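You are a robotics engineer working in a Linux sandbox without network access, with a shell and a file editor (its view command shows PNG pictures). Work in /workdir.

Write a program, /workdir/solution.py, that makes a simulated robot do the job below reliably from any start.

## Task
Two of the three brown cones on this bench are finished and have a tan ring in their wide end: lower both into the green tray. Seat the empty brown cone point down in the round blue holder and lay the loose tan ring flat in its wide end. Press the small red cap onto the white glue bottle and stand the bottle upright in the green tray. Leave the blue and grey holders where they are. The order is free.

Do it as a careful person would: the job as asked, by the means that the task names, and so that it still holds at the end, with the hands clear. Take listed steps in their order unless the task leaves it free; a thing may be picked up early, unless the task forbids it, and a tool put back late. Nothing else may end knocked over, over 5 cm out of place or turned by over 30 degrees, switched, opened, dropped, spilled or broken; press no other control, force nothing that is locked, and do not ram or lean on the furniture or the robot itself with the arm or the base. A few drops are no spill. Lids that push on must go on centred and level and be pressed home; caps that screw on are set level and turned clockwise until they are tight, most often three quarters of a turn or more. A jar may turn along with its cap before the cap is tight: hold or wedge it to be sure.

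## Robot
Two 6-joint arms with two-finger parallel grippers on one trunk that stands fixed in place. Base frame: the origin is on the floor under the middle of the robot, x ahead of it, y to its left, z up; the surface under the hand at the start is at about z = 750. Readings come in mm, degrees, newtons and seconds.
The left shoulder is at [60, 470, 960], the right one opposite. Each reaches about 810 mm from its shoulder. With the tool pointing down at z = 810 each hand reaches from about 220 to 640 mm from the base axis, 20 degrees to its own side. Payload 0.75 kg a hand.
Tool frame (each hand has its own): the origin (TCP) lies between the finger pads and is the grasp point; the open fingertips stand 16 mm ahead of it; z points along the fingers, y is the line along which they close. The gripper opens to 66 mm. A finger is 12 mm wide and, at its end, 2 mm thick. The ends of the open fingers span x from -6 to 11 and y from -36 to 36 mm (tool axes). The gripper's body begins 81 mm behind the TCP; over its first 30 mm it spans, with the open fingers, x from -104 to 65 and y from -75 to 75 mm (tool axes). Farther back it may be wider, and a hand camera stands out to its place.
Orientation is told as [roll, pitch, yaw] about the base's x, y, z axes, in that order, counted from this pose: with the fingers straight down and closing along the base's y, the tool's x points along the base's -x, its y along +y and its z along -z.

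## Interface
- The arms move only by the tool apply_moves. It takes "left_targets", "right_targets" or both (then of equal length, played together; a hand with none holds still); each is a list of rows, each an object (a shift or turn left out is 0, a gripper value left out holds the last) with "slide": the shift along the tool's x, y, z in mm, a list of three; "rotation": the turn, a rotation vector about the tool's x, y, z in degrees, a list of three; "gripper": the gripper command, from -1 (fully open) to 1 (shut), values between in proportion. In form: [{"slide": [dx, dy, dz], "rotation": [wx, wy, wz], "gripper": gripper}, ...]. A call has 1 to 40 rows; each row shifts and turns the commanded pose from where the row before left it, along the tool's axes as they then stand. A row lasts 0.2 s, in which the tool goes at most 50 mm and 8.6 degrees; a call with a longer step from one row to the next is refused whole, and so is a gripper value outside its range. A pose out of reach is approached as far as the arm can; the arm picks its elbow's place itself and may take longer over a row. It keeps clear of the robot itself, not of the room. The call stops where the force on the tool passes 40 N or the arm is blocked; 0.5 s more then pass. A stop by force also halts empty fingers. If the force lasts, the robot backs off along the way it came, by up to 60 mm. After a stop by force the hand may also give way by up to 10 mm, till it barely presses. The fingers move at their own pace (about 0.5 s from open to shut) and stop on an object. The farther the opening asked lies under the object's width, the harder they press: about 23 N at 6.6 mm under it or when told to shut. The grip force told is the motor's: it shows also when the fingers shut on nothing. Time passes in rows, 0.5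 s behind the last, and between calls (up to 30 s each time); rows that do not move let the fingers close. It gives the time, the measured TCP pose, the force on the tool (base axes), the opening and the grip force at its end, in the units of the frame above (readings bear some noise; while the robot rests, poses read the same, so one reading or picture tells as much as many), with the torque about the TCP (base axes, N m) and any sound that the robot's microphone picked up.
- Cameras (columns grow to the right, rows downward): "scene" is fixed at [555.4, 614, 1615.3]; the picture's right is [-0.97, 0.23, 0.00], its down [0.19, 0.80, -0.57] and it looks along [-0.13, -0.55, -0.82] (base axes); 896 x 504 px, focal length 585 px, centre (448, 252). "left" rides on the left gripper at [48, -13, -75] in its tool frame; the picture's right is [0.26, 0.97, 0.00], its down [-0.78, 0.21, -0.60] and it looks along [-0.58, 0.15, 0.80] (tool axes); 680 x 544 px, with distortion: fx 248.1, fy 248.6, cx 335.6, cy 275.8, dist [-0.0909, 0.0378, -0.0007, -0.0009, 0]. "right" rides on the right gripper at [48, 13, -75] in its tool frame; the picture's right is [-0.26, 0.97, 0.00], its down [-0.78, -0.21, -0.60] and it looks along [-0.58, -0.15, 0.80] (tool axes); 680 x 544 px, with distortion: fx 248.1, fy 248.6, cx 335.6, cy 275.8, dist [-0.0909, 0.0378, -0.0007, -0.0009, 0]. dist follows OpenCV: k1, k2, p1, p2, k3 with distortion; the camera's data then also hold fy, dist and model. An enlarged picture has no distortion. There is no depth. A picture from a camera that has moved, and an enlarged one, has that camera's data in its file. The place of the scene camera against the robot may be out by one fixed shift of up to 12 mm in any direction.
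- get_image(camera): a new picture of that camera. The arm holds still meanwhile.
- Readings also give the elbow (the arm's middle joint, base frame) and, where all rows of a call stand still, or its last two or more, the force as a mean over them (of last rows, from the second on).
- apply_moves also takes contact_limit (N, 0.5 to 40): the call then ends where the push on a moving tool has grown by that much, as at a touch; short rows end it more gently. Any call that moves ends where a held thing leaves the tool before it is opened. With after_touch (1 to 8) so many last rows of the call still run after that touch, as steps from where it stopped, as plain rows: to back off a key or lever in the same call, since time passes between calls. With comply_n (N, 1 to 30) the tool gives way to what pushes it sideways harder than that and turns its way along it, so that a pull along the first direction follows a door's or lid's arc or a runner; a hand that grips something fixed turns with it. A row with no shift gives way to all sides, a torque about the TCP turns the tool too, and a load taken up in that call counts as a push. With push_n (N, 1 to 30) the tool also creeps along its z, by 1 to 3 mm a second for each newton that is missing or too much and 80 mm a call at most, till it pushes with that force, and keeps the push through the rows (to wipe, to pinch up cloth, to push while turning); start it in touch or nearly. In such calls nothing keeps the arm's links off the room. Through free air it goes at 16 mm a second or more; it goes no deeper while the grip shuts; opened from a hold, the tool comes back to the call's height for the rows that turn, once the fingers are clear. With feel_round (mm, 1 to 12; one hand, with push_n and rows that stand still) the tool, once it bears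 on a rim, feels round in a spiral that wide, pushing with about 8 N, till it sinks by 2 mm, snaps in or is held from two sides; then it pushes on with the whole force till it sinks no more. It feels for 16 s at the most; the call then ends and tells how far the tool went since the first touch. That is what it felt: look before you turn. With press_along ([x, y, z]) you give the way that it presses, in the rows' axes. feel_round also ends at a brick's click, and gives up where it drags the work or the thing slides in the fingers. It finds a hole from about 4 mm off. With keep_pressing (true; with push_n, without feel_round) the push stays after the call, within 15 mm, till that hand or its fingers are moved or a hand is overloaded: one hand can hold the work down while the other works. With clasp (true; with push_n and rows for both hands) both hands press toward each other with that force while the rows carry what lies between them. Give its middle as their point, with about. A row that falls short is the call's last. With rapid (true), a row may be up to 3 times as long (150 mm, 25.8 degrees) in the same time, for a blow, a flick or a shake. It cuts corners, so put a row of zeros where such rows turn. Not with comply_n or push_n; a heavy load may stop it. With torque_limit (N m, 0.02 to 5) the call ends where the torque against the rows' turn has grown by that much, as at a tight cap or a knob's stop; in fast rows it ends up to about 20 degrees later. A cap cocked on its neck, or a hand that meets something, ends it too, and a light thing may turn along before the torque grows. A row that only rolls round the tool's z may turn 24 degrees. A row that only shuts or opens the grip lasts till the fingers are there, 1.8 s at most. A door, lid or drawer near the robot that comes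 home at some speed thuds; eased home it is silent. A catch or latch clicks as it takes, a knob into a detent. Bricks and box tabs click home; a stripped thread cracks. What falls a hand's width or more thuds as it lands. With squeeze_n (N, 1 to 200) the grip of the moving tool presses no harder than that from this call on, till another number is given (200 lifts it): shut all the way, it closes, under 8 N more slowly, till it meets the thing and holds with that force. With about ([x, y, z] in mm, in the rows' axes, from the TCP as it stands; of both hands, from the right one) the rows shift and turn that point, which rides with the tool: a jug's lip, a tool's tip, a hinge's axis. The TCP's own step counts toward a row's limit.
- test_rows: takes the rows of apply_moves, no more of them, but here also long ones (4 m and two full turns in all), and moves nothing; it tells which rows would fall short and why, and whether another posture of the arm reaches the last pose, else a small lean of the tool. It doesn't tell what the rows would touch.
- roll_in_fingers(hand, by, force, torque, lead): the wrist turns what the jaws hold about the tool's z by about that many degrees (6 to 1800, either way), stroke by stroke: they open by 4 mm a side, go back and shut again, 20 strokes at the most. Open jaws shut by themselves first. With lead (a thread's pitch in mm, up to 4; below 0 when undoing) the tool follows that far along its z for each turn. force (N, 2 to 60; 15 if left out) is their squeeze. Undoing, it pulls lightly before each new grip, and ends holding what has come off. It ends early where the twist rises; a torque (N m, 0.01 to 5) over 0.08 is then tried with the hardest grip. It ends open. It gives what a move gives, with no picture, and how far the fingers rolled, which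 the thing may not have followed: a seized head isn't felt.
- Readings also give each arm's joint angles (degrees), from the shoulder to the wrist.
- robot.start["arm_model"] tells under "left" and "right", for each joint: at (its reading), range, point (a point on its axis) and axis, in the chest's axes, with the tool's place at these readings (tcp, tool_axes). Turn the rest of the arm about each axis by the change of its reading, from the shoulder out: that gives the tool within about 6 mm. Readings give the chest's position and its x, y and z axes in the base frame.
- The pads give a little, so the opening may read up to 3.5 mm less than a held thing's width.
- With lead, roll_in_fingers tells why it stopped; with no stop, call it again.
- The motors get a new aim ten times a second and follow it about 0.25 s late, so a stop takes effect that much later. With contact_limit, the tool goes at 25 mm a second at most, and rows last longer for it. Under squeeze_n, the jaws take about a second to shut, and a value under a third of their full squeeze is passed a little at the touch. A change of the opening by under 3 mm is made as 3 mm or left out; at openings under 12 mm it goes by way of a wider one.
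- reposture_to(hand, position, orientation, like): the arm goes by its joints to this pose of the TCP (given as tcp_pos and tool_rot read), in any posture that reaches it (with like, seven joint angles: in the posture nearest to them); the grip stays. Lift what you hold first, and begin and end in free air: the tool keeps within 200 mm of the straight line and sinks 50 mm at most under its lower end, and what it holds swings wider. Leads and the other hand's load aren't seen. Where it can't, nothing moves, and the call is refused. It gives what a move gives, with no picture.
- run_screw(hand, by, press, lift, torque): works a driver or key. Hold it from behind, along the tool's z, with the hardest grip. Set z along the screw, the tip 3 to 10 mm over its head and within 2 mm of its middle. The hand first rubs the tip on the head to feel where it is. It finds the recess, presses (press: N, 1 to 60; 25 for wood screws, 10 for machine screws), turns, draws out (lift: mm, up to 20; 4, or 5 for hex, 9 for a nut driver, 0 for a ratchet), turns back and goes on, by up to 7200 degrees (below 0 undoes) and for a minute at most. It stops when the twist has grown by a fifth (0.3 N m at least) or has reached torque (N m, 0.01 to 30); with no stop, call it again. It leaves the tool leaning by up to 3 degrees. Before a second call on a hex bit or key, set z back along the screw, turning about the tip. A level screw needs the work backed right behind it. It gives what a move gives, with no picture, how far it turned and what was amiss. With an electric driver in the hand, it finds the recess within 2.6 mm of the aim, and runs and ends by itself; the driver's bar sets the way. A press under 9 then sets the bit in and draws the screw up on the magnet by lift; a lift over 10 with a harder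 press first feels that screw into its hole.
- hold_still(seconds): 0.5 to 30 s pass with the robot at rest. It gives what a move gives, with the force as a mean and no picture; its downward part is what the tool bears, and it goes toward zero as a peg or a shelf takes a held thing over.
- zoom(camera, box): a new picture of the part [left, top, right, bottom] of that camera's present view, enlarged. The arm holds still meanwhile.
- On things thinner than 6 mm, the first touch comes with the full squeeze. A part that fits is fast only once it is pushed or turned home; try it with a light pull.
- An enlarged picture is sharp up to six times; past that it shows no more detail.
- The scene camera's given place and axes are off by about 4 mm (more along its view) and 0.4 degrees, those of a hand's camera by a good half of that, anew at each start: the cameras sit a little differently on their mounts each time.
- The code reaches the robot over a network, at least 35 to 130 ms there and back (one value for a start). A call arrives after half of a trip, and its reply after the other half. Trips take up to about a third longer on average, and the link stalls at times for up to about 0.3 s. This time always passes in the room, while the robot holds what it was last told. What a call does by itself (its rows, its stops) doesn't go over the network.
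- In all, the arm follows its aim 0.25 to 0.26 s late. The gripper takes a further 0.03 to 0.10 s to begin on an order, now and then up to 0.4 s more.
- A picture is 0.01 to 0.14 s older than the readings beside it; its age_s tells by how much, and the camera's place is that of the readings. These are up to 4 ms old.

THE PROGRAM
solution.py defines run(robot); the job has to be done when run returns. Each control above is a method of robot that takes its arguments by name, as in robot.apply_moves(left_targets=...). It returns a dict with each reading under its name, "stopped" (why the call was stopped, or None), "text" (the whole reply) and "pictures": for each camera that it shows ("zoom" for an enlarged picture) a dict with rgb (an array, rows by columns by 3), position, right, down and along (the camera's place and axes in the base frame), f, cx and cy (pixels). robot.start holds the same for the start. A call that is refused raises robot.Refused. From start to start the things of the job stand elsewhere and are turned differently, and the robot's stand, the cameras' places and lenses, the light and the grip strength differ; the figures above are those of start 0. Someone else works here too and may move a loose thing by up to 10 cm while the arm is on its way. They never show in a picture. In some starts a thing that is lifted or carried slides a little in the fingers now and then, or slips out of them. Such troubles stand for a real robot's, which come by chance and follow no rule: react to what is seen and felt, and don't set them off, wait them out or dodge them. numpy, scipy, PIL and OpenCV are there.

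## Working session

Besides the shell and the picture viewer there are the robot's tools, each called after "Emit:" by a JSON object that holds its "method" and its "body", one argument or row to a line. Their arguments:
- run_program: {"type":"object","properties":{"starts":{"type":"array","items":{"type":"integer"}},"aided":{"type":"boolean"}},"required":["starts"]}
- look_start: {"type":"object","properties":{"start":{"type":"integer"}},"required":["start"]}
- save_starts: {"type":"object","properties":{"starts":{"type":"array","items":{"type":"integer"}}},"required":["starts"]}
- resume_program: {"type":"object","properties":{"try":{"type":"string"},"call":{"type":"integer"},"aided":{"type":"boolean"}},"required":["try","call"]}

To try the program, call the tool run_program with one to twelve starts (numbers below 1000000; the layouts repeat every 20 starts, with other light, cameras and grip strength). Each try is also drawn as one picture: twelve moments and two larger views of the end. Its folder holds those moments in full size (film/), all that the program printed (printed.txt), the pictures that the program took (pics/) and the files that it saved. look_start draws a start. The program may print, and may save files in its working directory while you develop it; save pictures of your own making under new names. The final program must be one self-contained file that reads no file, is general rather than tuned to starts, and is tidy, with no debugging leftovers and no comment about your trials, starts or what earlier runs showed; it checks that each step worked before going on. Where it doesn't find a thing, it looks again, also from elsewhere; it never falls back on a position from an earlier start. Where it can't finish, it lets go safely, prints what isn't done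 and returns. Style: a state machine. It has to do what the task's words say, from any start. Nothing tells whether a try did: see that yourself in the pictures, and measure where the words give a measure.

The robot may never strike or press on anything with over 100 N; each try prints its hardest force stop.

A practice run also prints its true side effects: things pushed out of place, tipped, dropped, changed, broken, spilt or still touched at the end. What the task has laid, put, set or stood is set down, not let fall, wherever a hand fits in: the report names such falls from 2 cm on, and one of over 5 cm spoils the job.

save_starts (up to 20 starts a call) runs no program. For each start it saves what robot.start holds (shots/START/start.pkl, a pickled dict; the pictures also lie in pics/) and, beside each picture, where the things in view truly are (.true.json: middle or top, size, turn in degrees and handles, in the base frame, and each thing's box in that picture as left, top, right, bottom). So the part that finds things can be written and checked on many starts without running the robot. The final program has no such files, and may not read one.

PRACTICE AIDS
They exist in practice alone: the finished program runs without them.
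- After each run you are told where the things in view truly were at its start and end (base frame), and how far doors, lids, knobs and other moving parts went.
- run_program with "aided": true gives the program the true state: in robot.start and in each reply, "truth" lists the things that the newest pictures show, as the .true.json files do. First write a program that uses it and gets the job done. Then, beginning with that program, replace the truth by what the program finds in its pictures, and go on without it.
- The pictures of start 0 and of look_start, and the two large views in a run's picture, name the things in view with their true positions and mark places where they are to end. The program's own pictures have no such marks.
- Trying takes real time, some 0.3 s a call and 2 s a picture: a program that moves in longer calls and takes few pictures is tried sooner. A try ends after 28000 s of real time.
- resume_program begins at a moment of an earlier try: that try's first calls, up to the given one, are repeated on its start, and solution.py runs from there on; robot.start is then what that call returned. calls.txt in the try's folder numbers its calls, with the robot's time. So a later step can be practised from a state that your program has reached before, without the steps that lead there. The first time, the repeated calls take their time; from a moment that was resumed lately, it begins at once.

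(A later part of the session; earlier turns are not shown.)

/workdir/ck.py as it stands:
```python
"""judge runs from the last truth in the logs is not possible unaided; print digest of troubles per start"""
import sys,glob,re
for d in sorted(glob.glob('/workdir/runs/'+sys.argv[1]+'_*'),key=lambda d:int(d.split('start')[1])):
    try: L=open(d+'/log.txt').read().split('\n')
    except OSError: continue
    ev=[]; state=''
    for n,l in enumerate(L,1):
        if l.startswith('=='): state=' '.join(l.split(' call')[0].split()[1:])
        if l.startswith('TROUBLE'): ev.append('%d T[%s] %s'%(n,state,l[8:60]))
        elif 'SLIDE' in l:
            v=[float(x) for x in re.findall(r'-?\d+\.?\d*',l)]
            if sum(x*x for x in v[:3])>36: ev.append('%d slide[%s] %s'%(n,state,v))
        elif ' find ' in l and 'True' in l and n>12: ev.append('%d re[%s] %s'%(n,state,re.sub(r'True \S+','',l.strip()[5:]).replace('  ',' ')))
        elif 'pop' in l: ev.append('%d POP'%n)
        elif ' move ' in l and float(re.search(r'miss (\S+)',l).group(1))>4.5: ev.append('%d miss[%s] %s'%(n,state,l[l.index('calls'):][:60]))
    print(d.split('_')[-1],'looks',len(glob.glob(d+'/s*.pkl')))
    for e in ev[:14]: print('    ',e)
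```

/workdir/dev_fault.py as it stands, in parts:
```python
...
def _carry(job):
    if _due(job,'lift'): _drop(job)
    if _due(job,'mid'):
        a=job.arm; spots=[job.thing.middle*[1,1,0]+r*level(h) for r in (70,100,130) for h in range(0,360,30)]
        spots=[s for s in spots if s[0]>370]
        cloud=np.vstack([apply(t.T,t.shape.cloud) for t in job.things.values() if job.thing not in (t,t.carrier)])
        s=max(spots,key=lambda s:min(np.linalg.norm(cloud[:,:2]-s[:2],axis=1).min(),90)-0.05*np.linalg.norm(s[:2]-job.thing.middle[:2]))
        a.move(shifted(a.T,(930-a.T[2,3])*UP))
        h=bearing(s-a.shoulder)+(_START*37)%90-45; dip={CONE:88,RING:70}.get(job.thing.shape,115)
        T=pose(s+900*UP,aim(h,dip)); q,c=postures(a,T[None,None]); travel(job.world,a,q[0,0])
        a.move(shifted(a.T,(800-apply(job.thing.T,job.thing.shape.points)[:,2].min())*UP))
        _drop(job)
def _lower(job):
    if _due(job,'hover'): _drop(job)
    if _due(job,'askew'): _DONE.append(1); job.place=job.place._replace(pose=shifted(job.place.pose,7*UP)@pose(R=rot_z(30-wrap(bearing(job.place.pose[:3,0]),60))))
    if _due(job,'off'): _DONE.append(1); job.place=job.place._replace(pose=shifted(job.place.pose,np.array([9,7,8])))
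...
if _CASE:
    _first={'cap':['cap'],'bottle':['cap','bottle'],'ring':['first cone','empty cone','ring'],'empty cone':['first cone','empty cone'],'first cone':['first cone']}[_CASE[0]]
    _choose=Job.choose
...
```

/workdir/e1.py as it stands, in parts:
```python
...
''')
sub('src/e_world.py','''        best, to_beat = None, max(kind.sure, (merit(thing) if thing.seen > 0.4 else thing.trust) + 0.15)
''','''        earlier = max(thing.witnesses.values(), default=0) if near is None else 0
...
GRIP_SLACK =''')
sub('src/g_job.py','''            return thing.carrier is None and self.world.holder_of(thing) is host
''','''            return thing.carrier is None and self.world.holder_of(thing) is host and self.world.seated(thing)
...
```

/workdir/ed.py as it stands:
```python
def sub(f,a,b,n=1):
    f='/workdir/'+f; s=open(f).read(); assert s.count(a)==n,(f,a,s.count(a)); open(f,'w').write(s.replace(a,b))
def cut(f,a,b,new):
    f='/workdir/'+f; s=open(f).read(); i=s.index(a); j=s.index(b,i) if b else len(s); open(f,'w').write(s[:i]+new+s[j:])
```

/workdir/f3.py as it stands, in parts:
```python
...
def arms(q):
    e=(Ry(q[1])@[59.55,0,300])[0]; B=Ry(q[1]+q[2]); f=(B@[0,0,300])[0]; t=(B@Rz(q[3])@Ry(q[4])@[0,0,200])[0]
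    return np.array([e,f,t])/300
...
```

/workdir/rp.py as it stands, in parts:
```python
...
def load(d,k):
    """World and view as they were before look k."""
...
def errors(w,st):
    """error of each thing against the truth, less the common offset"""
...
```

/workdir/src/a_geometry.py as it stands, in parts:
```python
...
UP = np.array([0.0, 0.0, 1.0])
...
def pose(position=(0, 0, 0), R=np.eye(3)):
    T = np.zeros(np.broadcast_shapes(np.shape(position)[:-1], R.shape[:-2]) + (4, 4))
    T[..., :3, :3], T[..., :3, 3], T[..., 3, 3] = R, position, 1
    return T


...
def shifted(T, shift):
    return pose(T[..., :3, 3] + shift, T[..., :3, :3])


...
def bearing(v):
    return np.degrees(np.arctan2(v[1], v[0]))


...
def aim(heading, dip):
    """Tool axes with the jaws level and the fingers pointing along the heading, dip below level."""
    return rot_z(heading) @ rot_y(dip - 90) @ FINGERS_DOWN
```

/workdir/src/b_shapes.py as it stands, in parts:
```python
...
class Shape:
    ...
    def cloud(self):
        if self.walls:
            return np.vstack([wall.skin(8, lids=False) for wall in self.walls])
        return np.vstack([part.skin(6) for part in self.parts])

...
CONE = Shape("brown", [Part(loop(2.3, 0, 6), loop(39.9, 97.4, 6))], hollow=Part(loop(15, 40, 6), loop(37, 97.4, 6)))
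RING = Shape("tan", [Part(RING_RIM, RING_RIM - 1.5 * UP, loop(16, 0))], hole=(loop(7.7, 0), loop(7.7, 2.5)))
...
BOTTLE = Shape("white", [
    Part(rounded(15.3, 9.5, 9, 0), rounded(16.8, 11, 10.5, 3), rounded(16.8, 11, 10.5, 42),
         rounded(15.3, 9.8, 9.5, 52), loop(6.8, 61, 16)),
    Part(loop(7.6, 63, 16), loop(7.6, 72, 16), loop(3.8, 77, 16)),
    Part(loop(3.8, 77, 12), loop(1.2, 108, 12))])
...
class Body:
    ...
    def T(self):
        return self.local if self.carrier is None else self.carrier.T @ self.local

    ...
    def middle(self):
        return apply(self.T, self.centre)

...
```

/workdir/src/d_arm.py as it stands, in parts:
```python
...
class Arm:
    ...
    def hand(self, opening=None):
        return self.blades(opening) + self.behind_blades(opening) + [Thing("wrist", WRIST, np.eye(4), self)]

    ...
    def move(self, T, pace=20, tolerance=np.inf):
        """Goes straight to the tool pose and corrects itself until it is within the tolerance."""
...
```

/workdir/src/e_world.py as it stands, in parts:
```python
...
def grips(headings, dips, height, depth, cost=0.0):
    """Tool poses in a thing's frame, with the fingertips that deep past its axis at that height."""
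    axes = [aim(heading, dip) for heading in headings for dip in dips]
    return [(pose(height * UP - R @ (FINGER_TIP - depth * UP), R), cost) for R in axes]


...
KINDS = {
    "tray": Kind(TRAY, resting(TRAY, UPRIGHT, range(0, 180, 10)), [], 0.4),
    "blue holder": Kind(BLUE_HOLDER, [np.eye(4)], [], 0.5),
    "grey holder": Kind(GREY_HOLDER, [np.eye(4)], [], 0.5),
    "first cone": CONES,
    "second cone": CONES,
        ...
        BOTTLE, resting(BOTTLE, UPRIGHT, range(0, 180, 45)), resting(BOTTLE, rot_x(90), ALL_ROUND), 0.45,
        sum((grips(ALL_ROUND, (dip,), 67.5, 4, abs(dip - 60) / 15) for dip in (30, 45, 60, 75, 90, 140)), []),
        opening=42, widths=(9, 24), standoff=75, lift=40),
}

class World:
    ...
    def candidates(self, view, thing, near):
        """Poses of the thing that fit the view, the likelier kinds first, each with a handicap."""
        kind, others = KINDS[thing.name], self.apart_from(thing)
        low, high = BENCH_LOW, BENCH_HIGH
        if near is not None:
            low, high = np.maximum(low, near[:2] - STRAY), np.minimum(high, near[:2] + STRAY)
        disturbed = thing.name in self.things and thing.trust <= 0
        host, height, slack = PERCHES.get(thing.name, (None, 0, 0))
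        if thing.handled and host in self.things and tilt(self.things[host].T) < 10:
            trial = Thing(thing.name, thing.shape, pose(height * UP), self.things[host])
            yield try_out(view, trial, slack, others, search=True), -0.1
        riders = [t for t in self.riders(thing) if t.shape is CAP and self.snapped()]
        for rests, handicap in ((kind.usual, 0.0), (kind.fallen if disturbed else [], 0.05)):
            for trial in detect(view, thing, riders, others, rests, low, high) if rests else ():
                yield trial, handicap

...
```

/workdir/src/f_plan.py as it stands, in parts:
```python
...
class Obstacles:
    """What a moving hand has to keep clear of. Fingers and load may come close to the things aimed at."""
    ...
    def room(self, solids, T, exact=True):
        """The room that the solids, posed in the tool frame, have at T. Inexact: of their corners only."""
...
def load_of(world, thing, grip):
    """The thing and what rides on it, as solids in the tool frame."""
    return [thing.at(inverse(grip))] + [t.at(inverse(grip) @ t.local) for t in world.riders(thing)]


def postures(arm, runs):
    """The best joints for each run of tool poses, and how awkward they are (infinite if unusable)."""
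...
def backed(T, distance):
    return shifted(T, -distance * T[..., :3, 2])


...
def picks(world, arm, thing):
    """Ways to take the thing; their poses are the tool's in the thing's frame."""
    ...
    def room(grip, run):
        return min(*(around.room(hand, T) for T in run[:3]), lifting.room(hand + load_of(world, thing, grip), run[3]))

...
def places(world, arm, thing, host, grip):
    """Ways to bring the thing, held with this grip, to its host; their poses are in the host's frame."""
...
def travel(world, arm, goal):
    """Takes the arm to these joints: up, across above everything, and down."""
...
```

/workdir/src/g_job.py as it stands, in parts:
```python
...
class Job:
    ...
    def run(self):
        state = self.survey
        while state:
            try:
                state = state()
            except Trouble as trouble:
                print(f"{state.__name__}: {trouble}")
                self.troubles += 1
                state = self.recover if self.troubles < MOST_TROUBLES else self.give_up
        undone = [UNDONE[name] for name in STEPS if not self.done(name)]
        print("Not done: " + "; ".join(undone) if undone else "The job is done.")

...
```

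Emit:
{"method": "run_program", "body": {
  "starts": [1087,1092,1108,1113,1150,1184,1195,1206,1247,1258,1289,1296],
  "aided": true
}}

```text
start 1087: the program crashed; ended at 51 s after 25 calls; force stops 0; side effects: finished cone is still touched; picture: runs/018_start1087/film.png
truly, at the start (base frame, mm): finished cone middle [405.0, 23.0, 804.0], turned -90.0 degrees; green packing tray middle [620.0, -127.0, 775.0], turned -90.0 degrees; finished cone middle [450.0, -317.0, 804.0], turned -90.0 degrees; brown cone middle [598.0, 111.0, 799.0], turned 98.0 degrees; blue cone holder top [405.0, 23.0, 755.0], turned -90.0 degrees; tan ring middle [481.0, 235.0, 758.0], turned -14.0 degrees; glue bottle middle [424.0, -154.0, 804.0], turned -108.0 degrees; green packing tray top [620.0, -127.0, 754.0], turned -90.0 degrees; glue bottle cap middle [400.0, -80.0, 767.0], turned -90.0 degrees; cone holder middle [405.0, 23.0, 776.0], turned -90.0 degrees; cone holder middle [450.0, -317.0, 776.0], turned -90.0 degrees
truly, at the end (base frame, mm): finished cone middle [405.0, 25.0, 912.0], turned -90.0 degrees; green packing tray middle [620.0, -127.0, 775.0], turned -90.0 degrees; finished cone middle [450.0, -317.0, 804.0], turned -90.0 degrees; brown cone middle [598.0, 111.0, 799.0], turned 98.0 degrees; blue cone holder top [405.0, 23.0, 755.0], turned -90.0 degrees; tan ring middle [481.0, 235.0, 758.0], turned -14.0 degrees; glue bottle middle [424.0, -154.0, 804.0], turned -108.0 degrees; green packing tray top [620.0, -127.0, 754.0], turned -90.0 degrees; cone holder middle [405.0, 23.0, 776.0], turned -90.0 degrees; glue bottle cap middle [400.0, -80.0, 767.0], turned -90.0 degrees; cone holder middle [450.0, -317.0, 776.0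], turned -90.0 degrees
Traceback (most recent call last):
  File "solution.py", line 1962, in run
    job=Job(_Rob(robot)); _LAST['job']=job; job.run()
                                            ~~~~~~~^^
  File "solution.py", line 1542, in run
    state = state()
  File "solution.py", line 1976, in g
    def g(self): before(self); return f(self)
                 ~~~~~~^^^^^^
  File "solution.py", line 1987, in _carry
    T=pose(s+900*UP,aim(h,dip)); q,c=postures(a,T[None,None]); travel(job.world,a,q[0,0])
                                                               ~~~~~~^^^^^^^^^^^^^^^^^^^^
  File "solution.py", line 1459, in travel
    across = stretches(arm, start, end)
  File "solution.py", line 1450, in stretches
    return [arm.swing(start, straight - bend, 40), np.vstack([straight + bend, arm.swing(straight + bend, end, 40)])]
            ~~~~~~~~~^^^^^^^^^^^^^^^^^^^^^^^^^^^^
  File "solution.py", line 946, in swing
    return np.linspace(start, end, int(max(length / pace, np.abs(end - start).max() / 6)) + 2)[1:]
                                   ~~~^^^^^^^^^^^^^^^^^^^^^^^^^^^^^^^^^^^^^^^^^^^^^^^^^^^
ValueError: cannot convert float NaN to integer

start 1092: the program ran to its end; ended at 137 s after 68 calls; force stops 0; side effects: none; picture: runs/018_start1092/film.png
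truly, at the start (base frame, mm): finished cone middle [355.0, 168.0, 804.0], turned -90.0 degrees; green packing tray middle [570.0, 18.0, 775.0], turned -90.0 degrees; finished cone middle [400.0, -172.0, 804.0], turned -90.0 degrees; brown cone middle [635.0, 237.0, 799.0], turned 94.0 degrees; blue cone holder top [355.0, 168.0, 755.0], turned -90.0 degrees; tan ring middle [349.0, 270.0, 758.0], turned 103.0 degrees; glue bottle middle [341.0, -2.0, 804.0], turned -112.0 degrees; green packing tray top [570.0, 18.0, 754.0], turned -90.0 degrees; cone holder middle [355.0, 168.0, 776.0], turned -90.0 degrees; glue bottle cap middle [350.0, 70.0, 767.0], turned -90.0 degrees; cone holder middle [400.0, -172.0, 776.0], turned -90.0 degrees
truly, at the end (base frame, mm): finished cone middle [543.0, 43.0, 772.0], turned 134.0 degrees; green packing tray middle [570.0, 18.0, 775.0], turned -90.0 degrees; finished cone middle [400.0, -172.0, 804.0], turned -90.0 degrees; brown cone middle [635.0, 237.0, 799.0], turned 94.0 degrees; blue cone holder top [354.0, 168.0, 755.0], turned -90.0 degrees; tan ring middle [349.0, 270.0, 758.0], turned 103.0 degrees; glue bottle middle [341.0, -2.0, 804.0], turned -112.0 degrees; green packing tray top [570.0, 18.0, 754.0], turned -90.0 degrees; cone holder middle [354.0, 168.0, 776.0], turned -90.0 degrees; cone holder middle [400.0, -172.0, 776.0], turned -90.0 degrees; glue bottle cap middle [350.0, 70.0, 767.0], turned -90.0 degrees
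carry: stopped: slipped (injected)
Not done: a finished cone is not in the tray; the cap is not pressed onto the bottle; the bottle does not stand in the tray; the empty cone is not seated in the blue holder; the ring does not lie flat in its cone

start 1108: the program crashed; ended at 118 s after 58 calls; force stops 0; side effects: cone is still touched; picture: runs/018_start1108/film.png
truly, at the start (base frame, mm): finished cone middle [405.0, 85.0, 804.0], turned -90.0 degrees; green packing tray middle [620.0, -65.0, 775.0], turned -90.0 degrees; finished cone middle [450.0, -255.0, 804.0], turned -90.0 degrees; brown cone middle [620.0, 152.0, 799.0], turned 131.0 degrees; blue cone holder top [405.0, 85.0, 755.0], turned -90.0 degrees; tan ring middle [496.0, 321.0, 758.0], turned 116.0 degrees; glue bottle middle [392.0, -78.0, 804.0], turned -3.0 degrees; green packing tray top [620.0, -65.0, 754.0], turned -90.0 degrees; glue bottle cap middle [400.0, 20.0, 767.0], turned -90.0 degrees; cone holder middle [450.0, -255.0, 776.0], turned -90.0 degrees; cone holder middle [405.0, 85.0, 776.0], turned -90.0 degrees
truly, at the end (base frame, mm): finished cone middle [697.0, -88.0, 772.0], turned 114.0 degrees; green packing tray middle [620.0, -65.0, 775.0], turned -90.0 degrees; finished cone middle [450.0, -255.0, 804.0], turned -90.0 degrees; brown cone middle [619.0, 151.0, 913.0], turned 133.0 degrees; blue cone holder top [405.0, 85.0, 755.0], turned -90.0 degrees; tan ring middle [496.0, 321.0, 758.0], turned 116.0 degrees; glue bottle middle [392.0, -78.0, 804.0], turned -3.0 degrees; green packing tray top [620.0, -65.0, 754.0], turned -90.0 degrees; cone holder middle [405.0, 85.0, 776.0], turned -90.0 degrees; glue bottle cap middle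 [400.0, 20.0, 767.0], turned -90.0 degrees; cone holder middle [450.0, -255.0, 776.0], turned -90.0 degrees
truly, parts that move: drill quill slides from 0 (shut) to 46 (open) mm: -0 at the start, -0 to -0 on the way, -0 at the end; drill chuck turns from 0 (shut) to 360 (open) degrees: 0 at the start, 0 to 0 on the way, 0 at the end
lower: the first cone has slid in the fingers
Traceback (most recent call last):
  File "solution.py", line 1962, in run
    job=Job(_Rob(robot)); _LAST['job']=job; job.run()
                                            ~~~~~~~^^
  File "solution.py", line 1542, in run
    state = state()
  File "solution.py", line 1976, in g
    def g(self): before(self); return f(self)
                 ~~~~~~^^^^^^
  File "solution.py", line 1987, in _carry
    T=pose(s+900*UP,aim(h,dip)); q,c=postures(a,T[None,None]); travel(job.world,a,q[0,0])
                                                               ~~~~~~^^^^^^^^^^^^^^^^^^^^
  File "solution.py", line 1459, in travel
    across = stretches(arm, start, end)
  File "solution.py", line 1450, in stretches
    return [arm.swing(start, straight - bend, 40), np.vstack([straight + bend, arm.swing(straight + bend, end, 40)])]
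            ~~~~~~~~~^^^^^^^^^^^^^^^^^^^^^^^^^^^^
  File "solution.py", line 946, in swing
    return np.linspace(start, end, int(max(length / pace, np.abs(end - start).max() / 6)) + 2)[1:]
                                   ~~~^^^^^^^^^^^^^^^^^^^^^^^^^^^^^^^^^^^^^^^^^^^^^^^^^^^
ValueError: cannot convert float NaN to integer

start 1113: the program crashed; ended at 108 s after 52 calls; force stops 0; side effects: cone is still touched; picture: runs/018_start1113/film.png
truly, at the start (base frame, mm): finished cone middle [405.0, -9.0, 804.0], turned -90.0 degrees; green packing tray middle [667.0, -147.0, 775.0], turned -86.0 degrees; finished cone middle [450.0, -349.0, 804.0], turned -90.0 degrees; brown cone middle [525.0, 48.0, 799.0], turned 14.0 degrees; blue cone holder top [405.0, -9.0, 755.0], turned -90.0 degrees; tan ring middle [390.0, 196.0, 758.0], turned 135.0 degrees; glue bottle middle [425.0, -248.0, 804.0], turned 137.0 degrees; green packing tray top [667.0, -147.0, 754.0], turned -86.0 degrees; cone holder middle [405.0, -9.0, 776.0], turned -90.0 degrees; glue bottle cap middle [400.0, -80.0, 767.0], turned -90.0 degrees; cone holder middle [450.0, -349.0, 776.0], turned -90.0 degrees
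truly, at the end (base frame, mm): finished cone middle [639.0, -113.0, 772.0], turned -73.0 degrees; green packing tray middle [667.0, -147.0, 775.0], turned -86.0 degrees; finished cone middle [450.0, -349.0, 804.0], turned -90.0 degrees; brown cone middle [526.0, 49.0, 912.0], turned 14.0 degrees; blue cone holder top [405.0, -10.0, 755.0], turned -90.0 degrees; tan ring middle [390.0, 196.0, 758.0], turned 135.0 degrees; glue bottle middle [425.0, -248.0, 804.0], turned 137.0 degrees; green packing tray top [667.0, -147.0, 754.0], turned -86.0 degrees; cone holder middle [405.0, -10.0, 776.0], turned -90.0 degrees; glue bottle cap middle [400.0, -80.0, 767.0], turned -90.0 degrees; cone holder middle [450.0, -349.0, 776.0], turned -90.0 degrees
Traceback (most recent call last):
  File "solution.py", line 1962, in run
    job=Job(_Rob(robot)); _LAST['job']=job; job.run()
                                            ~~~~~~~^^
  File "solution.py", line 1542, in run
    state = state()
  File "solution.py", line 1976, in g
    def g(self): before(self); return f(self)
                 ~~~~~~^^^^^^
  File "solution.py", line 1987, in _carry
    T=pose(s+900*UP,aim(h,dip)); q,c=postures(a,T[None,None]); travel(job.world,a,q[0,0])
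                                                               ~~~~~~^^^^^^^^^^^^^^^^^^^^
  File "solution.py", line 1459, in travel
    across = stretches(arm, start, end)
  File "solution.py", line 1450, in stretches
    return [arm.swing(start, straight - bend, 40), np.vstack([straight + bend, arm.swing(straight + bend, end, 40)])]
            ~~~~~~~~~^^^^^^^^^^^^^^^^^^^^^^^^^^^^
  File "solution.py", line 946, in swing
    return np.linspace(start, end, int(max(length / pace, np.abs(end - start).max() / 6)) + 2)[1:]
                                   ~~~^^^^^^^^^^^^^^^^^^^^^^^^^^^^^^^^^^^^^^^^^^^^^^^^^^^
ValueError: cannot convert float NaN to integer

start 1150: the program ran to its end; ended at 149 s after 91 calls; force stops 0; side effects: glue bottle was let fall 5 cm into its place; picture: runs/018_start1150/film.png
truly, at the start (base frame, mm): finished cone middle [355.0, 164.0, 804.0], turned -90.0 degrees; green packing tray middle [570.0, 14.0, 775.0], turned -90.0 degrees; finished cone middle [400.0, -176.0, 804.0], turned -90.0 degrees; brown cone middle [598.0, 223.0, 799.0], turned 106.0 degrees; blue cone holder top [355.0, 164.0, 755.0], turned -90.0 degrees; tan ring middle [425.0, 358.0, 758.0], turned 122.0 degrees; glue bottle middle [346.0, -66.0, 804.0], turned -72.0 degrees; green packing tray top [570.0, 14.0, 754.0], turned -90.0 degrees; cone holder middle [355.0, 164.0, 776.0], turned -90.0 degrees; cone holder middle [400.0, -176.0, 776.0], turned -90.0 degrees; glue bottle cap middle [350.0, 70.0, 767.0], turned -90.0 degrees; marker pen middle [650.0, -236.0, 759.0], turned -90.0 degrees
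truly, at the end (base frame, mm): finished cone middle [355.0, 164.0, 804.0], turned -90.0 degrees; green packing tray middle [570.0, 14.0, 775.0], turned -90.0 degrees; finished cone middle [400.0, -176.0, 804.0], turned -90.0 degrees; brown cone middle [598.0, 223.0, 799.0], turned 106.0 degrees; blue cone holder top [355.0, 164.0, 755.0], turned -90.0 degrees; tan ring middle [425.0, 358.0, 758.0], turned 122.0 degrees; glue bottle middle [491.0, -46.0, 808.0], turned -50.0 degrees; green packing tray top [570.0, 14.0, 754.0], turned -90.0 degrees; cone holder middle [355.0, 164.0, 776.0], turned -90.0 degrees; cone holder middle [400.0, -176.0, 776.0], turned -90.0 degrees; glue bottle cap middle [491.0, -46.0, 849.0], turned -73.0 degrees
lower: stopped: slipped (injected)
Not done: a finished cone is not in the tray; a finished cone is not in the tray; the empty cone is not seated in the blue holder; the ring does not lie flat in its cone

start 1184: the program ran to its end; ended at 181 s after 93 calls; force stops 0; side effects: none; picture: runs/018_start1184/film.png
truly, at the start (base frame, mm): finished cone middle [405.0, -87.0, 804.0], turned -90.0 degrees; green packing tray middle [649.0, -215.0, 775.0], turned 178.0 degrees; finished cone middle [450.0, -427.0, 804.0], turned -90.0 degrees; brown cone middle [568.0, 49.0, 799.0], turned -82.0 degrees; blue cone holder top [405.0, -87.0, 755.0], turned -90.0 degrees; tan ring middle [421.0, 118.0, 758.0], turned -143.0 degrees; glue bottle middle [400.0, -315.0, 804.0], turned -90.0 degrees; green packing tray top [649.0, -215.0, 754.0], turned 178.0 degrees; cone holder middle [405.0, -87.0, 776.0], turned -90.0 degrees; glue bottle cap middle [400.0, -180.0, 767.0], turned -90.0 degrees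; cone holder middle [450.0, -427.0, 776.0], turned -90.0 degrees
truly, at the end (base frame, mm): finished cone middle [650.0, -180.0, 772.0], turned 179.0 degrees; green packing tray middle [649.0, -215.0, 775.0], turned 178.0 degrees; finished cone middle [450.0, -427.0, 804.0], turned -90.0 degrees; brown cone middle [405.0, -87.0, 804.0], turned -149.0 degrees; blue cone holder top [405.0, -87.0, 755.0], turned -90.0 degrees; tan ring middle [405.0, -87.0, 845.0], turned 151.0 degrees; glue bottle middle [400.0, -315.0, 804.0], turned -90.0 degrees; green packing tray top [649.0, -215.0, 754.0], turned 178.0 degrees; glue bottle cap middle [400.0, -180.0, 767.0], turned -90.0 degrees; cone holder middle [405.0, -87.0, 776.0], turned -90.0 degrees; cone holder middle [450.0, -427.0, 776.0], turned -90.0 degrees
Not done: a finished cone is not in the tray; the cap is not pressed onto the bottle; the bottle does not stand in the tray

start 1195: the program ran to its end; ended at 194 s after 100 calls; force stops 0; side effects: none; picture: runs/018_start1195/film.png
truly, at the start (base frame, mm): finished cone middle [405.0, 49.0, 804.0], turned -90.0 degrees; green packing tray middle [620.0, -101.0, 775.0], turned -90.0 degrees; finished cone middle [450.0, -291.0, 804.0], turned -90.0 degrees; brown cone middle [561.0, 96.0, 799.0], turned -24.0 degrees; blue cone holder top [405.0, 49.0, 755.0], turned -90.0 degrees; tan ring middle [523.0, 227.0, 758.0], turned -167.0 degrees; glue bottle middle [393.0, -68.0, 804.0], turned 17.0 degrees; green packing tray top [620.0, -101.0, 754.0], turned -90.0 degrees; cone holder middle [405.0, 49.0, 776.0], turned -90.0 degrees; glue bottle cap middle [400.0, -130.0, 767.0], turned -90.0 degrees; cone holder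 middle [450.0, -291.0, 776.0], turned -90.0 degrees
truly, at the end (base frame, mm): finished cone middle [595.0, -65.0, 772.0], turned 44.0 degrees; green packing tray middle [620.0, -101.0, 775.0], turned -90.0 degrees; finished cone middle [450.0, -291.0, 804.0], turned -90.0 degrees; brown cone middle [407.0, 46.0, 804.0], turned -30.0 degrees; blue cone holder top [407.0, 46.0, 755.0], turned -90.0 degrees; tan ring middle [407.0, 46.0, 845.0], turned -150.0 degrees; glue bottle middle [393.0, -68.0, 804.0], turned 17.0 degrees; green packing tray top [620.0, -101.0, 754.0], turned -90.0 degrees; glue bottle cap middle [400.0, -130.0, 767.0], turned -90.0 degrees; cone holder middle [450.0, -291.0, 776.0], turned -90.0 degrees; cone holder middle [407.0, 46.0, 776.0], turned -90.0 degrees
Not done: a finished cone is not in the tray; the cap is not pressed onto the bottle; the bottle does not stand in the tray

start 1206: the program ran to its end; ended at 144 s after 83 calls; force stops 0; side effects: none; picture: runs/018_start1206/film.png
truly, at the start (base frame, mm): finished cone middle [405.0, 82.0, 804.0], turned -90.0 degrees; green packing tray middle [620.0, -53.0, 775.0], turned 93.0 degrees; finished cone middle [450.0, -258.0, 804.0], turned -90.0 degrees; brown cone middle [623.0, 177.0, 799.0], turned -112.0 degrees; blue cone holder top [405.0, 82.0, 755.0], turned -90.0 degrees; tan ring middle [422.0, 302.0, 758.0], turned 133.0 degrees; glue bottle middle [384.0, -118.0, 804.0], turned -94.0 degrees; green packing tray top [620.0, -53.0, 754.0], turned 93.0 degrees; glue bottle cap middle [400.0, -180.0, 767.0], turned -90.0 degrees; cone holder middle [405.0, 82.0, 776.0], turned -90.0 degrees; cone holder middle [450.0, -258.0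, 776.0], turned -90.0 degrees
truly, at the end (base frame, mm): finished cone middle [405.0, 82.0, 804.0], turned -90.0 degrees; green packing tray middle [620.0, -53.0, 775.0], turned 93.0 degrees; finished cone middle [450.0, -258.0, 804.0], turned -90.0 degrees; brown cone middle [623.0, 177.0, 799.0], turned -112.0 degrees; blue cone holder top [405.0, 82.0, 755.0], turned -90.0 degrees; tan ring middle [422.0, 302.0, 758.0], turned 133.0 degrees; glue bottle middle [386.0, -118.0, 804.0], turned -94.0 degrees; green packing tray top [620.0, -53.0, 754.0], turned 93.0 degrees; glue bottle cap middle [386.0, -118.0, 845.0], turned 23.0 degrees; cone holder middle [405.0, 82.0, 776.0], turned -90.0 degrees; cone holder middle [450.0, -258.0, 776.0], turned -90.0 degrees
lower: stopped: slipped (injected)
Not done: a finished cone is not in the tray; a finished cone is not in the tray; the bottle does not stand in the tray; the empty cone is not seated in the blue holder; the ring does not lie flat in its cone

start 1247: the program crashed; ended at 53 s after 23 calls; force stops 0; side effects: glue/cap is still touched; picture: runs/018_start1247/film.png
truly, at the start (base frame, mm): finished cone middle [405.0, 23.0, 804.0], turned -90.0 degrees; green packing tray middle [620.0, -127.0, 775.0], turned -90.0 degrees; finished cone middle [450.0, -317.0, 804.0], turned -90.0 degrees; brown cone middle [598.0, 111.0, 799.0], turned 97.0 degrees; blue cone holder top [405.0, 23.0, 755.0], turned -90.0 degrees; tan ring middle [481.0, 235.0, 758.0], turned -14.0 degrees; glue bottle middle [424.0, -154.0, 804.0], turned -108.0 degrees; green packing tray top [620.0, -127.0, 754.0], turned -90.0 degrees; cone holder middle [405.0, 23.0, 776.0], turned -90.0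 degrees; glue bottle cap middle [400.0, -80.0, 767.0], turned -90.0 degrees; cone holder middle [450.0, -317.0, 776.0], turned -90.0 degrees
truly, at the end (base frame, mm): finished cone middle [405.0, 23.0, 804.0], turned -90.0 degrees; green packing tray middle [620.0, -127.0, 775.0], turned -90.0 degrees; finished cone middle [450.0, -317.0, 804.0], turned -90.0 degrees; brown cone middle [598.0, 111.0, 799.0], turned 97.0 degrees; blue cone holder top [405.0, 23.0, 755.0], turned -90.0 degrees; tan ring middle [481.0, 235.0, 758.0], turned -14.0 degrees; glue bottle middle [424.0, -154.0, 804.0], turned -108.0 degrees; green packing tray top [620.0, -127.0, 754.0], turned -90.0 degrees; glue bottle cap middle [399.0, -79.0, 916.0], turned -91.0 degrees; cone holder middle [405.0, 23.0, 776.0], turned -90.0 degrees; cone holder middle [450.0, -317.0, 776.0], turned -90.0 degrees
Traceback (most recent call last):
  File "solution.py", line 1962, in run
    job=Job(_Rob(robot)); _LAST['job']=job; job.run()
                                            ~~~~~~~^^
  File "solution.py", line 1542, in run
    state = state()
  File "solution.py", line 1976, in g
    def g(self): before(self); return f(self)
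                 ~~~~~~^^^^^^
  File "solution.py", line 1987, in _carry
    T=pose(s+900*UP,aim(h,dip)); q,c=postures(a,T[None,None]); travel(job.world,a,q[0,0])
                                                               ~~~~~~^^^^^^^^^^^^^^^^^^^^
  File "solution.py", line 1459, in travel
    across = stretches(arm, start, end)
  File "solution.py", line 1450, in stretches
    return [arm.swing(start, straight - bend, 40), np.vstack([straight + bend, arm.swing(straight + bend, end, 40)])]
            ~~~~~~~~~^^^^^^^^^^^^^^^^^^^^^^^^^^^^
  File "solution.py", line 946, in swing
    return np.linspace(start, end, int(max(length / pace, np.abs(end - start).max() / 6)) + 2)[1:]
                                   ~~~^^^^^^^^^^^^^^^^^^^^^^^^^^^^^^^^^^^^^^^^^^^^^^^^^^^
ValueError: cannot convert float NaN to integer

start 1258: the program crashed; ended at 64 s after 28 calls; force stops 0; side effects: glue/cap is still touched; picture: runs/018_start1258/film.png
truly, at the start (base frame, mm): finished cone middle [374.0, 50.0, 804.0], turned -90.0 degrees; green packing tray middle [589.0, -100.0, 775.0], turned -90.0 degrees; finished cone middle [419.0, -290.0, 804.0], turned -90.0 degrees; brown cone middle [525.0, 157.0, 799.0], turned -128.0 degrees; blue cone holder top [374.0, 50.0, 755.0], turned -90.0 degrees; tan ring middle [416.0, 296.0, 758.0], turned 102.0 degrees; glue bottle middle [378.0, -125.0, 804.0], turned 121.0 degrees; green packing tray top [589.0, -100.0, 754.0], turned -90.0 degrees; cone holder middle [374.0, 50.0, 776.0], turned -90.0 degrees; glue bottle cap middle [400.0, -180.0, 767.0], turned -90.0 degrees; cone holder middle [419.0, -290.0, 776.0], turned -90.0 degrees
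truly, at the end (base frame, mm): finished cone middle [374.0, 50.0, 804.0], turned -90.0 degrees; green packing tray middle [589.0, -100.0, 775.0], turned -90.0 degrees; finished cone middle [419.0, -290.0, 804.0], turned -90.0 degrees; brown cone middle [525.0, 157.0, 799.0], turned -128.0 degrees; blue cone holder top [374.0, 50.0, 755.0], turned -90.0 degrees; tan ring middle [416.0, 296.0, 758.0], turned 102.0 degrees; glue bottle middle [378.0, -125.0, 804.0], turned 121.0 degrees; green packing tray top [589.0, -100.0, 754.0], turned -90.0 degrees; glue bottle cap middle [400.0, -179.0, 915.0], turned -96.0 degrees; cone holder middle [419.0, -290.0, 776.0], turned -90.0 degrees; cone holder middle [374.0, 50.0, 776.0], turned -90.0 degrees; marker pen middle [669.0, -350.0, 759.0], turned -90.0 degrees
Traceback (most recent call last):
  File "solution.py", line 1962, in run
    job=Job(_Rob(robot)); _LAST['job']=job; job.run()
                                            ~~~~~~~^^
  File "solution.py", line 1542, in run
    state = state()
  File "solution.py", line 1976, in g
    def g(self): before(self); return f(self)
                 ~~~~~~^^^^^^
  File "solution.py", line 1987, in _carry
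    T=pose(s+900*UP,aim(h,dip)); q,c=postures(a,T[None,None]); travel(job.world,a,q[0,0])
                                                               ~~~~~~^^^^^^^^^^^^^^^^^^^^
  File "solution.py", line 1459, in travel
    across = stretches(arm, start, end)
  File "solution.py", line 1450, in stretches
    return [arm.swing(start, straight - bend, 40), np.vstack([straight + bend, arm.swing(straight + bend, end, 40)])]
            ~~~~~~~~~^^^^^^^^^^^^^^^^^^^^^^^^^^^^
  File "solution.py", line 946, in swing
    return np.linspace(start, end, int(max(length / pace, np.abs(end - start).max() / 6)) + 2)[1:]
                                   ~~~^^^^^^^^^^^^^^^^^^^^^^^^^^^^^^^^^^^^^^^^^^^^^^^^^^^
ValueError: cannot convert float NaN to integer

start 1289: the program ran to its end; ended at 142 s after 78 calls; force stops 0; side effects: glue tipped; glue was dropped, not set down; glue bottle was let fall 5 cm into its place; picture: runs/018_start1289/film.png
truly, at the start (base frame, mm): finished cone middle [405.0, 58.0, 804.0], turned -90.0 degrees; green packing tray middle [620.0, -92.0, 775.0], turned -90.0 degrees; finished cone middle [450.0, -282.0, 804.0], turned -90.0 degrees; brown cone middle [634.0, 95.0, 799.0], turned 172.0 degrees; blue cone holder top [405.0, 58.0, 755.0], turned -90.0 degrees; tan ring middle [515.0, 237.0, 758.0], turned 153.0 degrees; glue bottle middle [377.0, -29.0, 804.0], turned 74.0 degrees; green packing tray top [620.0, -92.0, 754.0], turned -90.0 degrees; glue bottle cap middle [400.0, -130.0, 767.0], turned -90.0 degrees; cone holder middle [405.0, 58.0, 776.0], turned -90.0 degrees; cone holder middle [450.0, -282.0, 776.0], turned -90.0 degrees
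truly, at the end (base frame, mm): finished cone middle [405.0, 58.0, 804.0], turned -90.0 degrees; green packing tray middle [620.0, -92.0, 775.0], turned -90.0 degrees; finished cone middle [450.0, -282.0, 804.0], turned -90.0 degrees; brown cone middle [634.0, 95.0, 799.0], turned 172.0 degrees; blue cone holder top [405.0, 58.0, 755.0], turned -90.0 degrees; tan ring middle [515.0, 237.0, 758.0], turned 153.0 degrees; glue bottle middle [357.0, -90.0, 760.0], turned 1.0 degrees; green packing tray top [620.0, -92.0, 754.0], turned -90.0 degrees; cone holder middle [450.0, -282.0, 776.0], turned -90.0 degrees; glue bottle cap middle [356.0, -50.0, 760.0], turned -180.0 degrees; cone holder middle [405.0, 58.0, 776.0], turned -90.0 degrees
carry: stopped: slipped (injected)
Not done: a finished cone is not in the tray; a finished cone is not in the tray; the bottle does not stand in the tray; the empty cone is not seated in the blue holder; the ring does not lie flat in its cone

start 1296: the program ran to its end; ended at 140 s after 77 calls; force stops 0; side effects: glue tipped; glue was dropped, not set down; glue bottle was let fall 6 cm into its place; picture: runs/018_start1296/film.png
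truly, at the start (base frame, mm): finished cone middle [405.0, 48.0, 804.0], turned -90.0 degrees; green packing tray middle [620.0, -102.0, 775.0], turned -90.0 degrees; finished cone middle [450.0, -292.0, 804.0], turned -90.0 degrees; brown cone middle [589.0, 148.0, 799.0], turned 6.0 degrees; blue cone holder top [405.0, 48.0, 755.0], turned -90.0 degrees; tan ring middle [461.0, 285.0, 758.0], turned -58.0 degrees; glue bottle middle [406.0, -200.0, 804.0], turned -148.0 degrees; green packing tray top [620.0, -102.0, 754.0], turned -90.0 degrees; glue bottle cap middle [400.0, -130.0, 767.0], turned -90.0 degrees; cone holder middle [405.0, 48.0, 776.0], turned -90.0 degrees; cone holder middle [450.0, -292.0, 776.0], turned -90.0 degrees
truly, at the end (base frame, mm): finished cone middle [405.0, 48.0, 804.0], turned -90.0 degrees; green packing tray middle [620.0, -102.0, 775.0], turned -90.0 degrees; finished cone middle [450.0, -292.0, 804.0], turned -90.0 degrees; brown cone middle [589.0, 148.0, 799.0], turned 6.0 degrees; blue cone holder top [405.0, 48.0, 755.0], turned -90.0 degrees; tan ring middle [461.0, 285.0, 758.0], turned -58.0 degrees; glue bottle middle [405.0, -118.0, 760.0], turned -21.0 degrees; green packing tray top [620.0, -102.0, 754.0], turned -90.0 degrees; cone holder middle [450.0, -292.0, 776.0], turned -90.0 degrees; cone holder middle [405.0, 48.0, 776.0], turned -90.0 degrees; glue bottle cap middle [419.0, -80.0, 760.0], turned 161.0 degrees
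carry: stopped: slipped (injected)
Not done: a finished cone is not in the tray; a finished cone is not in the tray; the bottle does not stand in the tray; the empty cone is not seated in the blue holder; the ring does not lie flat in its cone
```

```bash
cd /workdir; python ck.py 018 | cut -c1-150 | grep -A4 "1289\|1296\|1108\|1092\|1206"; cat > t22.py <<'E'
from rp import *
d=sys.argv[1]; name=sys.argv[2]; host={'bottle':'tray','cap':'bottle','empty cone':'blue holder','ring':'empty cone'}.get(name,'tray')
k=int(sys.argv[3]) if len(sys.argv)>3 else len(glob.glob(d+'/s*.pkl')); w,v,st=load(d,k); t=w.things[name]
print(t.middle,t.T[:3,2],t.trust,errors(w,st).get(name))
for a in w.arms.values():
    ps=list(itertools.islice(picks(w,a,t),12)); print(a.side,len(ps))
    for p in ps:
        pl=next(places(w,a,t,w.things[host],p.pose),None)
        print('  %.1f'%p.cost,p.q.round(),'rel dip %.0f'%np.degrees(np.arctan2(-p.pose[2,2],-p.pose[2,0])),'world',(t.T@p.pose)[:3,2],pl and '%.1f'%pl.cost)
E
python t22.py runs/018_start1289 bottle;  python t22.py runs/018_start1296 bottle
```

```text
start1092 looks 21
     20 re[survey None] cap 0.90 [357.5 70.9 766.8] e[8 1 0] t0/0
     57 re[survey first cone] first cone 0.90 [420.8 222.9 767.5] e[ 5 2 -1] t71/71
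start1108 looks 16
     49 T[lower first cone] the first cone has slid in the fingers
     68 re[check first cone] first cone 0.83 [692.3 -89.8 771.4] e[-5 -2 -1] t71/71
start1113 looks 15
start1150 looks 28
--
start1206 looks 23
     61 re[survey cap] cap 0.90 [ 380.1 -119.9 845.7] e[-4 -2 0] t0/0
start1247 looks 6
start1258 looks 9
     21 re[survey None] bottle 0.51 [ 408.1 -178.  804.1] e[ 30 -53  0] t0/0
--
start1289 looks 21
     100 re[survey bottle] bottle 0.86 [360.2 -82.6 761. ] e[3 7 1] t90/91
start1296 looks 24
[360.03 -82.93 760.4 ] [-0.01  1.   -0.01] 2.5827830245316834 [-0.13 -0.67  0.75]
left 0
right 0
[ 393.84 -135.71  760.73] [ 0.36  0.93 -0.01] 1.6721725491449289 [ -5.12 -12.65   1.09]
left 0
right 0
```

```bash
cd /workdir; cat > t23.py <<'E'
from rp import *
d=sys.argv[1]; name=sys.argv[2]
k=int(sys.argv[3]) if len(sys.argv)>3 else len(glob.glob(d+'/s*.pkl')); w,v,st=load(d,k); thing=w.things[name]; kind=KINDS[name]
for arm in w.arms.values():
    T = thing.T @ kind.grips
    runs = np.stack([backed(T, kind.standoff), backed(T, kind.standoff / 2), T, shifted(T, kind.lift * UP)], 1)
    around, lifting = Obstacles(w, arm, [thing]), Obstacles(w, arm, [thing], thing); hand = arm.hand(kind.opening)
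    q,awk=postures(arm,runs)
    for i in np.flatnonzero((T[:,2,2]<-0.2)&(np.abs(T[:,2,1])<0.3)):
        p=kind.grips[i]
        print(arm.side,'rel %.0f'%np.degrees(np.arctan2(-p[2,2],-p[2,0])),T[i,:3,2],'awk %.1f'%awk[i],q[i,2].round(),[[round(float(around.room([h],r))) for h in hand] for r in runs[i,2:3]],[round(float(lifting.room([h],runs[i,3]))) for h in load_of(w,thing,p)])
E
python t23.py runs/018_start1289 bottle; sed -n '/FAULT/,$p' runs/018_start1296/log.txt | grep "look\|find" | cut -c1-200
```

```text
left rel 30 [ 0.23 -0.51 -0.83] awk 3.6 [ -60.   47.   82.  -14.   17. -140.] [[5, 16, 30, 22, 2, 11]] [30, 30]
left rel 30 [ 0.01 -0.51 -0.86] awk 1.0 [ -55.   50.   73.  -34.   33. -126.] [[10, 10, 30, 27, -10, -1]] [30, 30]
left rel 30 [-0.22 -0.51 -0.83] awk 2.3 [ -51.   56.   62.  -43.   50. -126.] [[16, 5, 30, 30, -22, -9]] [30, 30]
left rel 45 [ 0.19 -0.71 -0.68] awk 4.7 [-56.  47.  91.  73. -15. 135.] [[4, 16, 22, 19, -15, -6]] [30, 30]
left rel 45 [ 0.01 -0.71 -0.7 ] awk 1.9 [-52.  49.  84. -78.  25. -82.] [[10, 10, 29, 20, -15, -23]] [30, 30]
left rel 45 [-0.17 -0.72 -0.68] awk 1.2 [-49.  53.  76. -71.  40. -98.] [[16, 4, 30, 19, -15, -27]] [30, 30]
left rel 60 [ 0.14 -0.87 -0.47] awk 3.2 [ -52.   51.   94. -135.   32.  -15.] [[5, 16, 6, 12, -49, -8]] [30, 30]
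left rel 60 [ 0.01 -0.87 -0.49] awk 1.4 [-50.  52.  90.  64. -38. 137.] [[10, 10, 18, 12, -44, -28]] [30, 30]
left rel 60 [-0.12 -0.87 -0.47] awk 1.4 [-47.  55.  84.  77. -45. 113.] [[16, 5, 24, 6, -49, -35]] [30, 30]
left rel 75 [ 0.08 -0.97 -0.24] awk 3.4 [ -49.   58.   92. -139.   52.   -8.] [[1, 14, -12, 10, -79, -16]] [30, 30]
left rel 75 [ 0.01 -0.97 -0.25] awk 1.3 [-48.  59.  90.  48. -55. 153.] [[7, 7, 4, 1, -75, -22]] [30, 30]
left rel 75 [-0.05 -0.97 -0.24] awk 1.3 [-47.  60.  87.  54. -57. 134.] [[14, 1, 10, -12, -79, -28]] [30, 30]
left rel 140 [ 0.21 -0.65 -0.73] awk 6.6 [-58.  46.  87. 112. -12. -86.] [[16, 4, 19, 23, 12, -7]] [30, 30]
left rel 140 [ 0.01 -0.65 -0.76] awk 1.4 [-54.  49.  79. -59.  26.  78.] [[10, 10, 23, 30, 2, -11]] [30, 30]
left rel 140 [-0.19 -0.65 -0.73] awk 0.9 [-50.  54.  70. -59.  42.  69.] [[4, 16, 21, 30, 1, -18]] [30, 30]
right rel 30 [ 0.23 -0.51 -0.83] awk inf [ 65.  60.  55. -28.  87. -16.] [[5, 16, 30, 22, 2, 11]] [30, 30]
right rel 30 [ 0.01 -0.51 -0.86] awk inf [ 61.  66.  42. -17.  98. -29.] [[10, 10, 30, 27, -10, -1]] [30, 30]
right rel 30 [-0.22 -0.51 -0.83] awk inf [57. nan nan nan nan nan] [[16, 5, 30, 30, -22, -9]] [30, 30]
right rel 45 [ 0.19 -0.71 -0.68] awk inf [66. nan nan nan nan nan] [[4, 16, 22, 19, -15, -6]] [30, 30]
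right rel 45 [ 0.01 -0.71 -0.7 ] awk inf [63. nan nan nan nan nan] [[10, 10, 29, 20, -15, -23]] [30, 30]
right rel 45 [-0.17 -0.72 -0.68] awk inf [60. nan nan nan nan nan] [[16, 4, 30, 19, -15, -27]] [30, 30]
right rel 60 [ 0.14 -0.87 -0.47] awk inf [66. nan nan nan nan nan] [[5, 16, 6, 12, -49, -8]] [30, 30]
right rel 60 [ 0.01 -0.87 -0.49] awk inf [64. nan nan nan nan nan] [[10, 10, 18, 12, -44, -28]] [30, 30]
right rel 60 [-0.12 -0.87 -0.47] awk inf [62. nan nan nan nan nan] [[16, 5, 24, 6, -49, -35]] [30, 30]
right rel 75 [ 0.08 -0.97 -0.24] awk inf [66. nan nan nan nan nan] [[1, 14, -12, 10, -79, -16]] [30, 30]
right rel 75 [ 0.01 -0.97 -0.25] awk inf [65. nan nan nan nan nan] [[7, 7, 4, 1, -75, -22]] [30, 30]
right rel 75 [-0.05 -0.97 -0.24] awk inf [64. nan nan nan nan nan] [[14, 1, 10, -12, -79, -28]] [30, 30]
right rel 140 [ 0.21 -0.65 -0.73] awk inf [ 65.  68.  41. -31. 102. 161.] [[16, 4, 19, 23, 12, -7]] [30, 30]
right rel 140 [ 0.01 -0.65 -0.76] awk inf [62. nan nan nan nan nan] [[10, 10, 23, 30, 2, -11]] [30, 30]
right rel 140 [-0.19 -0.65 -0.73] awk inf [58. nan nan nan nan nan] [[4, 16, 21, 30, 1, -18]] [30, 30]
 look 15 scene 0.1s tray 1.0 0.94 e[-6 -5  0] t0/0 | blue 0.8 1.00 | grey 0.7 0.96 | ring 1.0 0.83 | cap 0.7 0.61 | bott 0.8 0.44 e[-11 -19   1] t89/91 | empt 1.0 1.00 | firs 0.7 0.92 | seco 0.7 0.90 
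  find cap False 0.0s
  find bottle False 0.8s
 look 16 scene 0.1s tray 0.6 0.94 e[-6 -5  0] t0/0 | blue 0.8 1.00 | grey 0.2 0.95 | cap 0.9 0.37 | bott 0.8 0.35 e[-11 -19   1] t89/91 | empt 0.6 0.99 | firs 0.3 0.96 | seco 0.7 0.91  
  find cap False 0.0s
  find bottle False 0.4s
 look 17 right 0.2s tray 0.7 0.91 e[-6 -6  0] t0/0 | blue 0.7 0.99 | grey 0.4 0.99 | cap 0.9 0.36 | bott 0.8 0.36 e[-11 -18   1] t90/91 | empt 1.0 0.85 | seco 0.4 0.99  
  find cap False 0.0s
  find bottle False 0.8s
 look 18 scene 0.1s tray 0.4 0.96 e[-6 -6  0] t0/0 | blue 0.8 1.00 | ring 0.8 0.81 | cap 0.9 0.34 | bott 0.8 0.34 e[-11 -18   1] t90/91 | empt 1.0 1.00 | firs 0.7 0.95 | seco 0.2 0.97  
  find cap False 0.0s
  find bottle False 0.4s
 look 19 right 0.2s tray 0.6 0.96 e[-6 -6  0] t0/0 | blue 0.7 0.99 | cap 0.8 0.43 | bott 0.3 0.27 e[-11 -18   1] t90/91 | empt 1.0 0.86 | firs 0.7 0.98  
  find cap False 0.0s
  find bottle False 0.7s
 look 20 scene 0.1s tray 0.6 0.91 e[-6 -6  0] t0/0 | blue 0.4 1.00 | grey 0.7 0.78 | cap 0.9 0.37 | bott 0.8 0.34 e[-11 -18   1] t90/91 | seco 0.8 0.91  
  find bottle False 0.3s
 look 21 right 0.1s tray 0.5 0.76 e[-6 -6  0] t0/0 | blue 0.5 1.00 | grey 0.7 0.99 | cap 0.8 0.44 | bott 0.8 0.42 e[-11 -18   1] t90/91 | seco 0.8 0.96  
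  find bottle False 0.9s
 look 22 right 0.1s tray 0.7 0.73 e[-6 -6  0] t0/0 | ring 0.3 0.85 | bott 0.0 0.00 e[-11 -18   1] t90/91 | empt 0.4 0.91  
 look 23 left 0.2s tray 0.8 0.87 e[-6 -5  0] t0/0 | blue 0.7 1.00 | ring 0.4 0.73 | cap 0.6 0.79 | bott 0.3 0.62 e[-11 -18   1] t90/91 | empt 0.8 0.99 | firs 0.7 0.92 | seco 0.2 1.00  
 look 24 scene 0.1s tray 1.0 0.94 e[-6 -5  0] t0/0 | blue 0.8 1.00 | grey 0.7 0.98 | ring 1.0 0.81 | cap 0.6 0.61 | bott 0.8 0.45 e[-11 -18   1] t90/91 | empt 1.0 0.99 | firs 0.7 0.89 | seco 0.7 0.91 
```

```bash
cd /workdir; python - <<'E'
from ed import *
sub('src/e_world.py','disturbed = thing.name in self.things and thing.trust <= 0','disturbed = thing.handled or thing.name in self.things and thing.trust <= 0')
sub('src/e_world.py','''for dip in (30, 45, 60, 75, 90, 140)), []),''','''for dip in (30, 45, 60, 75, 90, 140)), [])
        + grips((90, 270), (15, 22, 37, 52, 125, 133, 148), 67.5, 4, 6.0)
        + grips((90, 270), (8, 15, 22, 30, 45, 140, 150, 160), 90, 4, 10.0),''')
sub('dev_fault.py','''        s=max(spots,key=lambda s:min(np.linalg.norm(cloud[:,:2]-s[:2],axis=1).min(),90)-0.05*np.linalg.norm(s[:2]-job.thing.middle[:2]))
        a.move(shifted(a.T,(930-a.T[2,3])*UP))
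        h=bearing(s-a.shoulder)+(_START*37)%90-45; dip={CONE:88,RING:70}.get(job.thing.shape,115)
        T=pose(s+900*UP,aim(h,dip)); q,c=postures(a,T[None,None]); travel(job.world,a,q[0,0])
''','''        a.move(shifted(a.T,(930-a.T[2,3])*UP))
        if job.thing.shape is BOTTLE and _START%2: spots=[job.host.position*[1,1,0]+[x,y,0] for x in (-60,-30) for y in (-60,0,60)]
        for s in sorted(spots,key=lambda s:-min(np.linalg.norm(cloud[:,:2]-s[:2],axis=1).min(),90)+0.05*np.linalg.norm(s[:2]-job.thing.middle[:2])):
            h=bearing(s-a.shoulder)+(_START*37)%90-45; dip={CONE:85,RING:70}.get(job.thing.shape,30)
            T=pose(s+900*UP,aim(h,dip)); q,c=postures(a,np.array([[T,shifted(T,-60*UP)]]))
            if c[0]<np.inf: break
        travel(job.world,a,q[0,0])
''')
sub('dev_fault.py',"""_first={'cap':['cap'],'bottle':['cap','bottle'],""","""_first={'cap':['first cone','second cone','cap'],'bottle':['first cone','second cone','cap','bottle'],""")
sub('src/g_job.py',"except Trouble as trouble:","except (Trouble, ValueError) as trouble:")
E
python t22.py runs/018_start1289 bottle;  python t22.py runs/018_start1296 bottle;python build.py 1500 dev_log.py dev_fault.py; timeout 400 python d2.py 19 0 | tail -1
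```

```text
[360.03 -82.93 760.4 ] [-0.01  1.   -0.01] 2.5827830245316834 [-0.13 -0.67  0.75]
left 0
right 0
[ 393.84 -135.71  760.73] [ 0.36  0.93 -0.01] 1.6721725491449289 [ -5.12 -12.65   1.09]
left 0
right 0
2016 lines
  right 0.8|tr 0.7 0.92 2.7|bl 0.4 1.00 2.3|gr 0.6 0.81 1.5|fi 0.0 0.00 1.8|se 1.0 0.85 2.6|em 0.8 0.90 1.8|ri 0.0 0.00 0.8|bo 1.0 0.46 1.7
```

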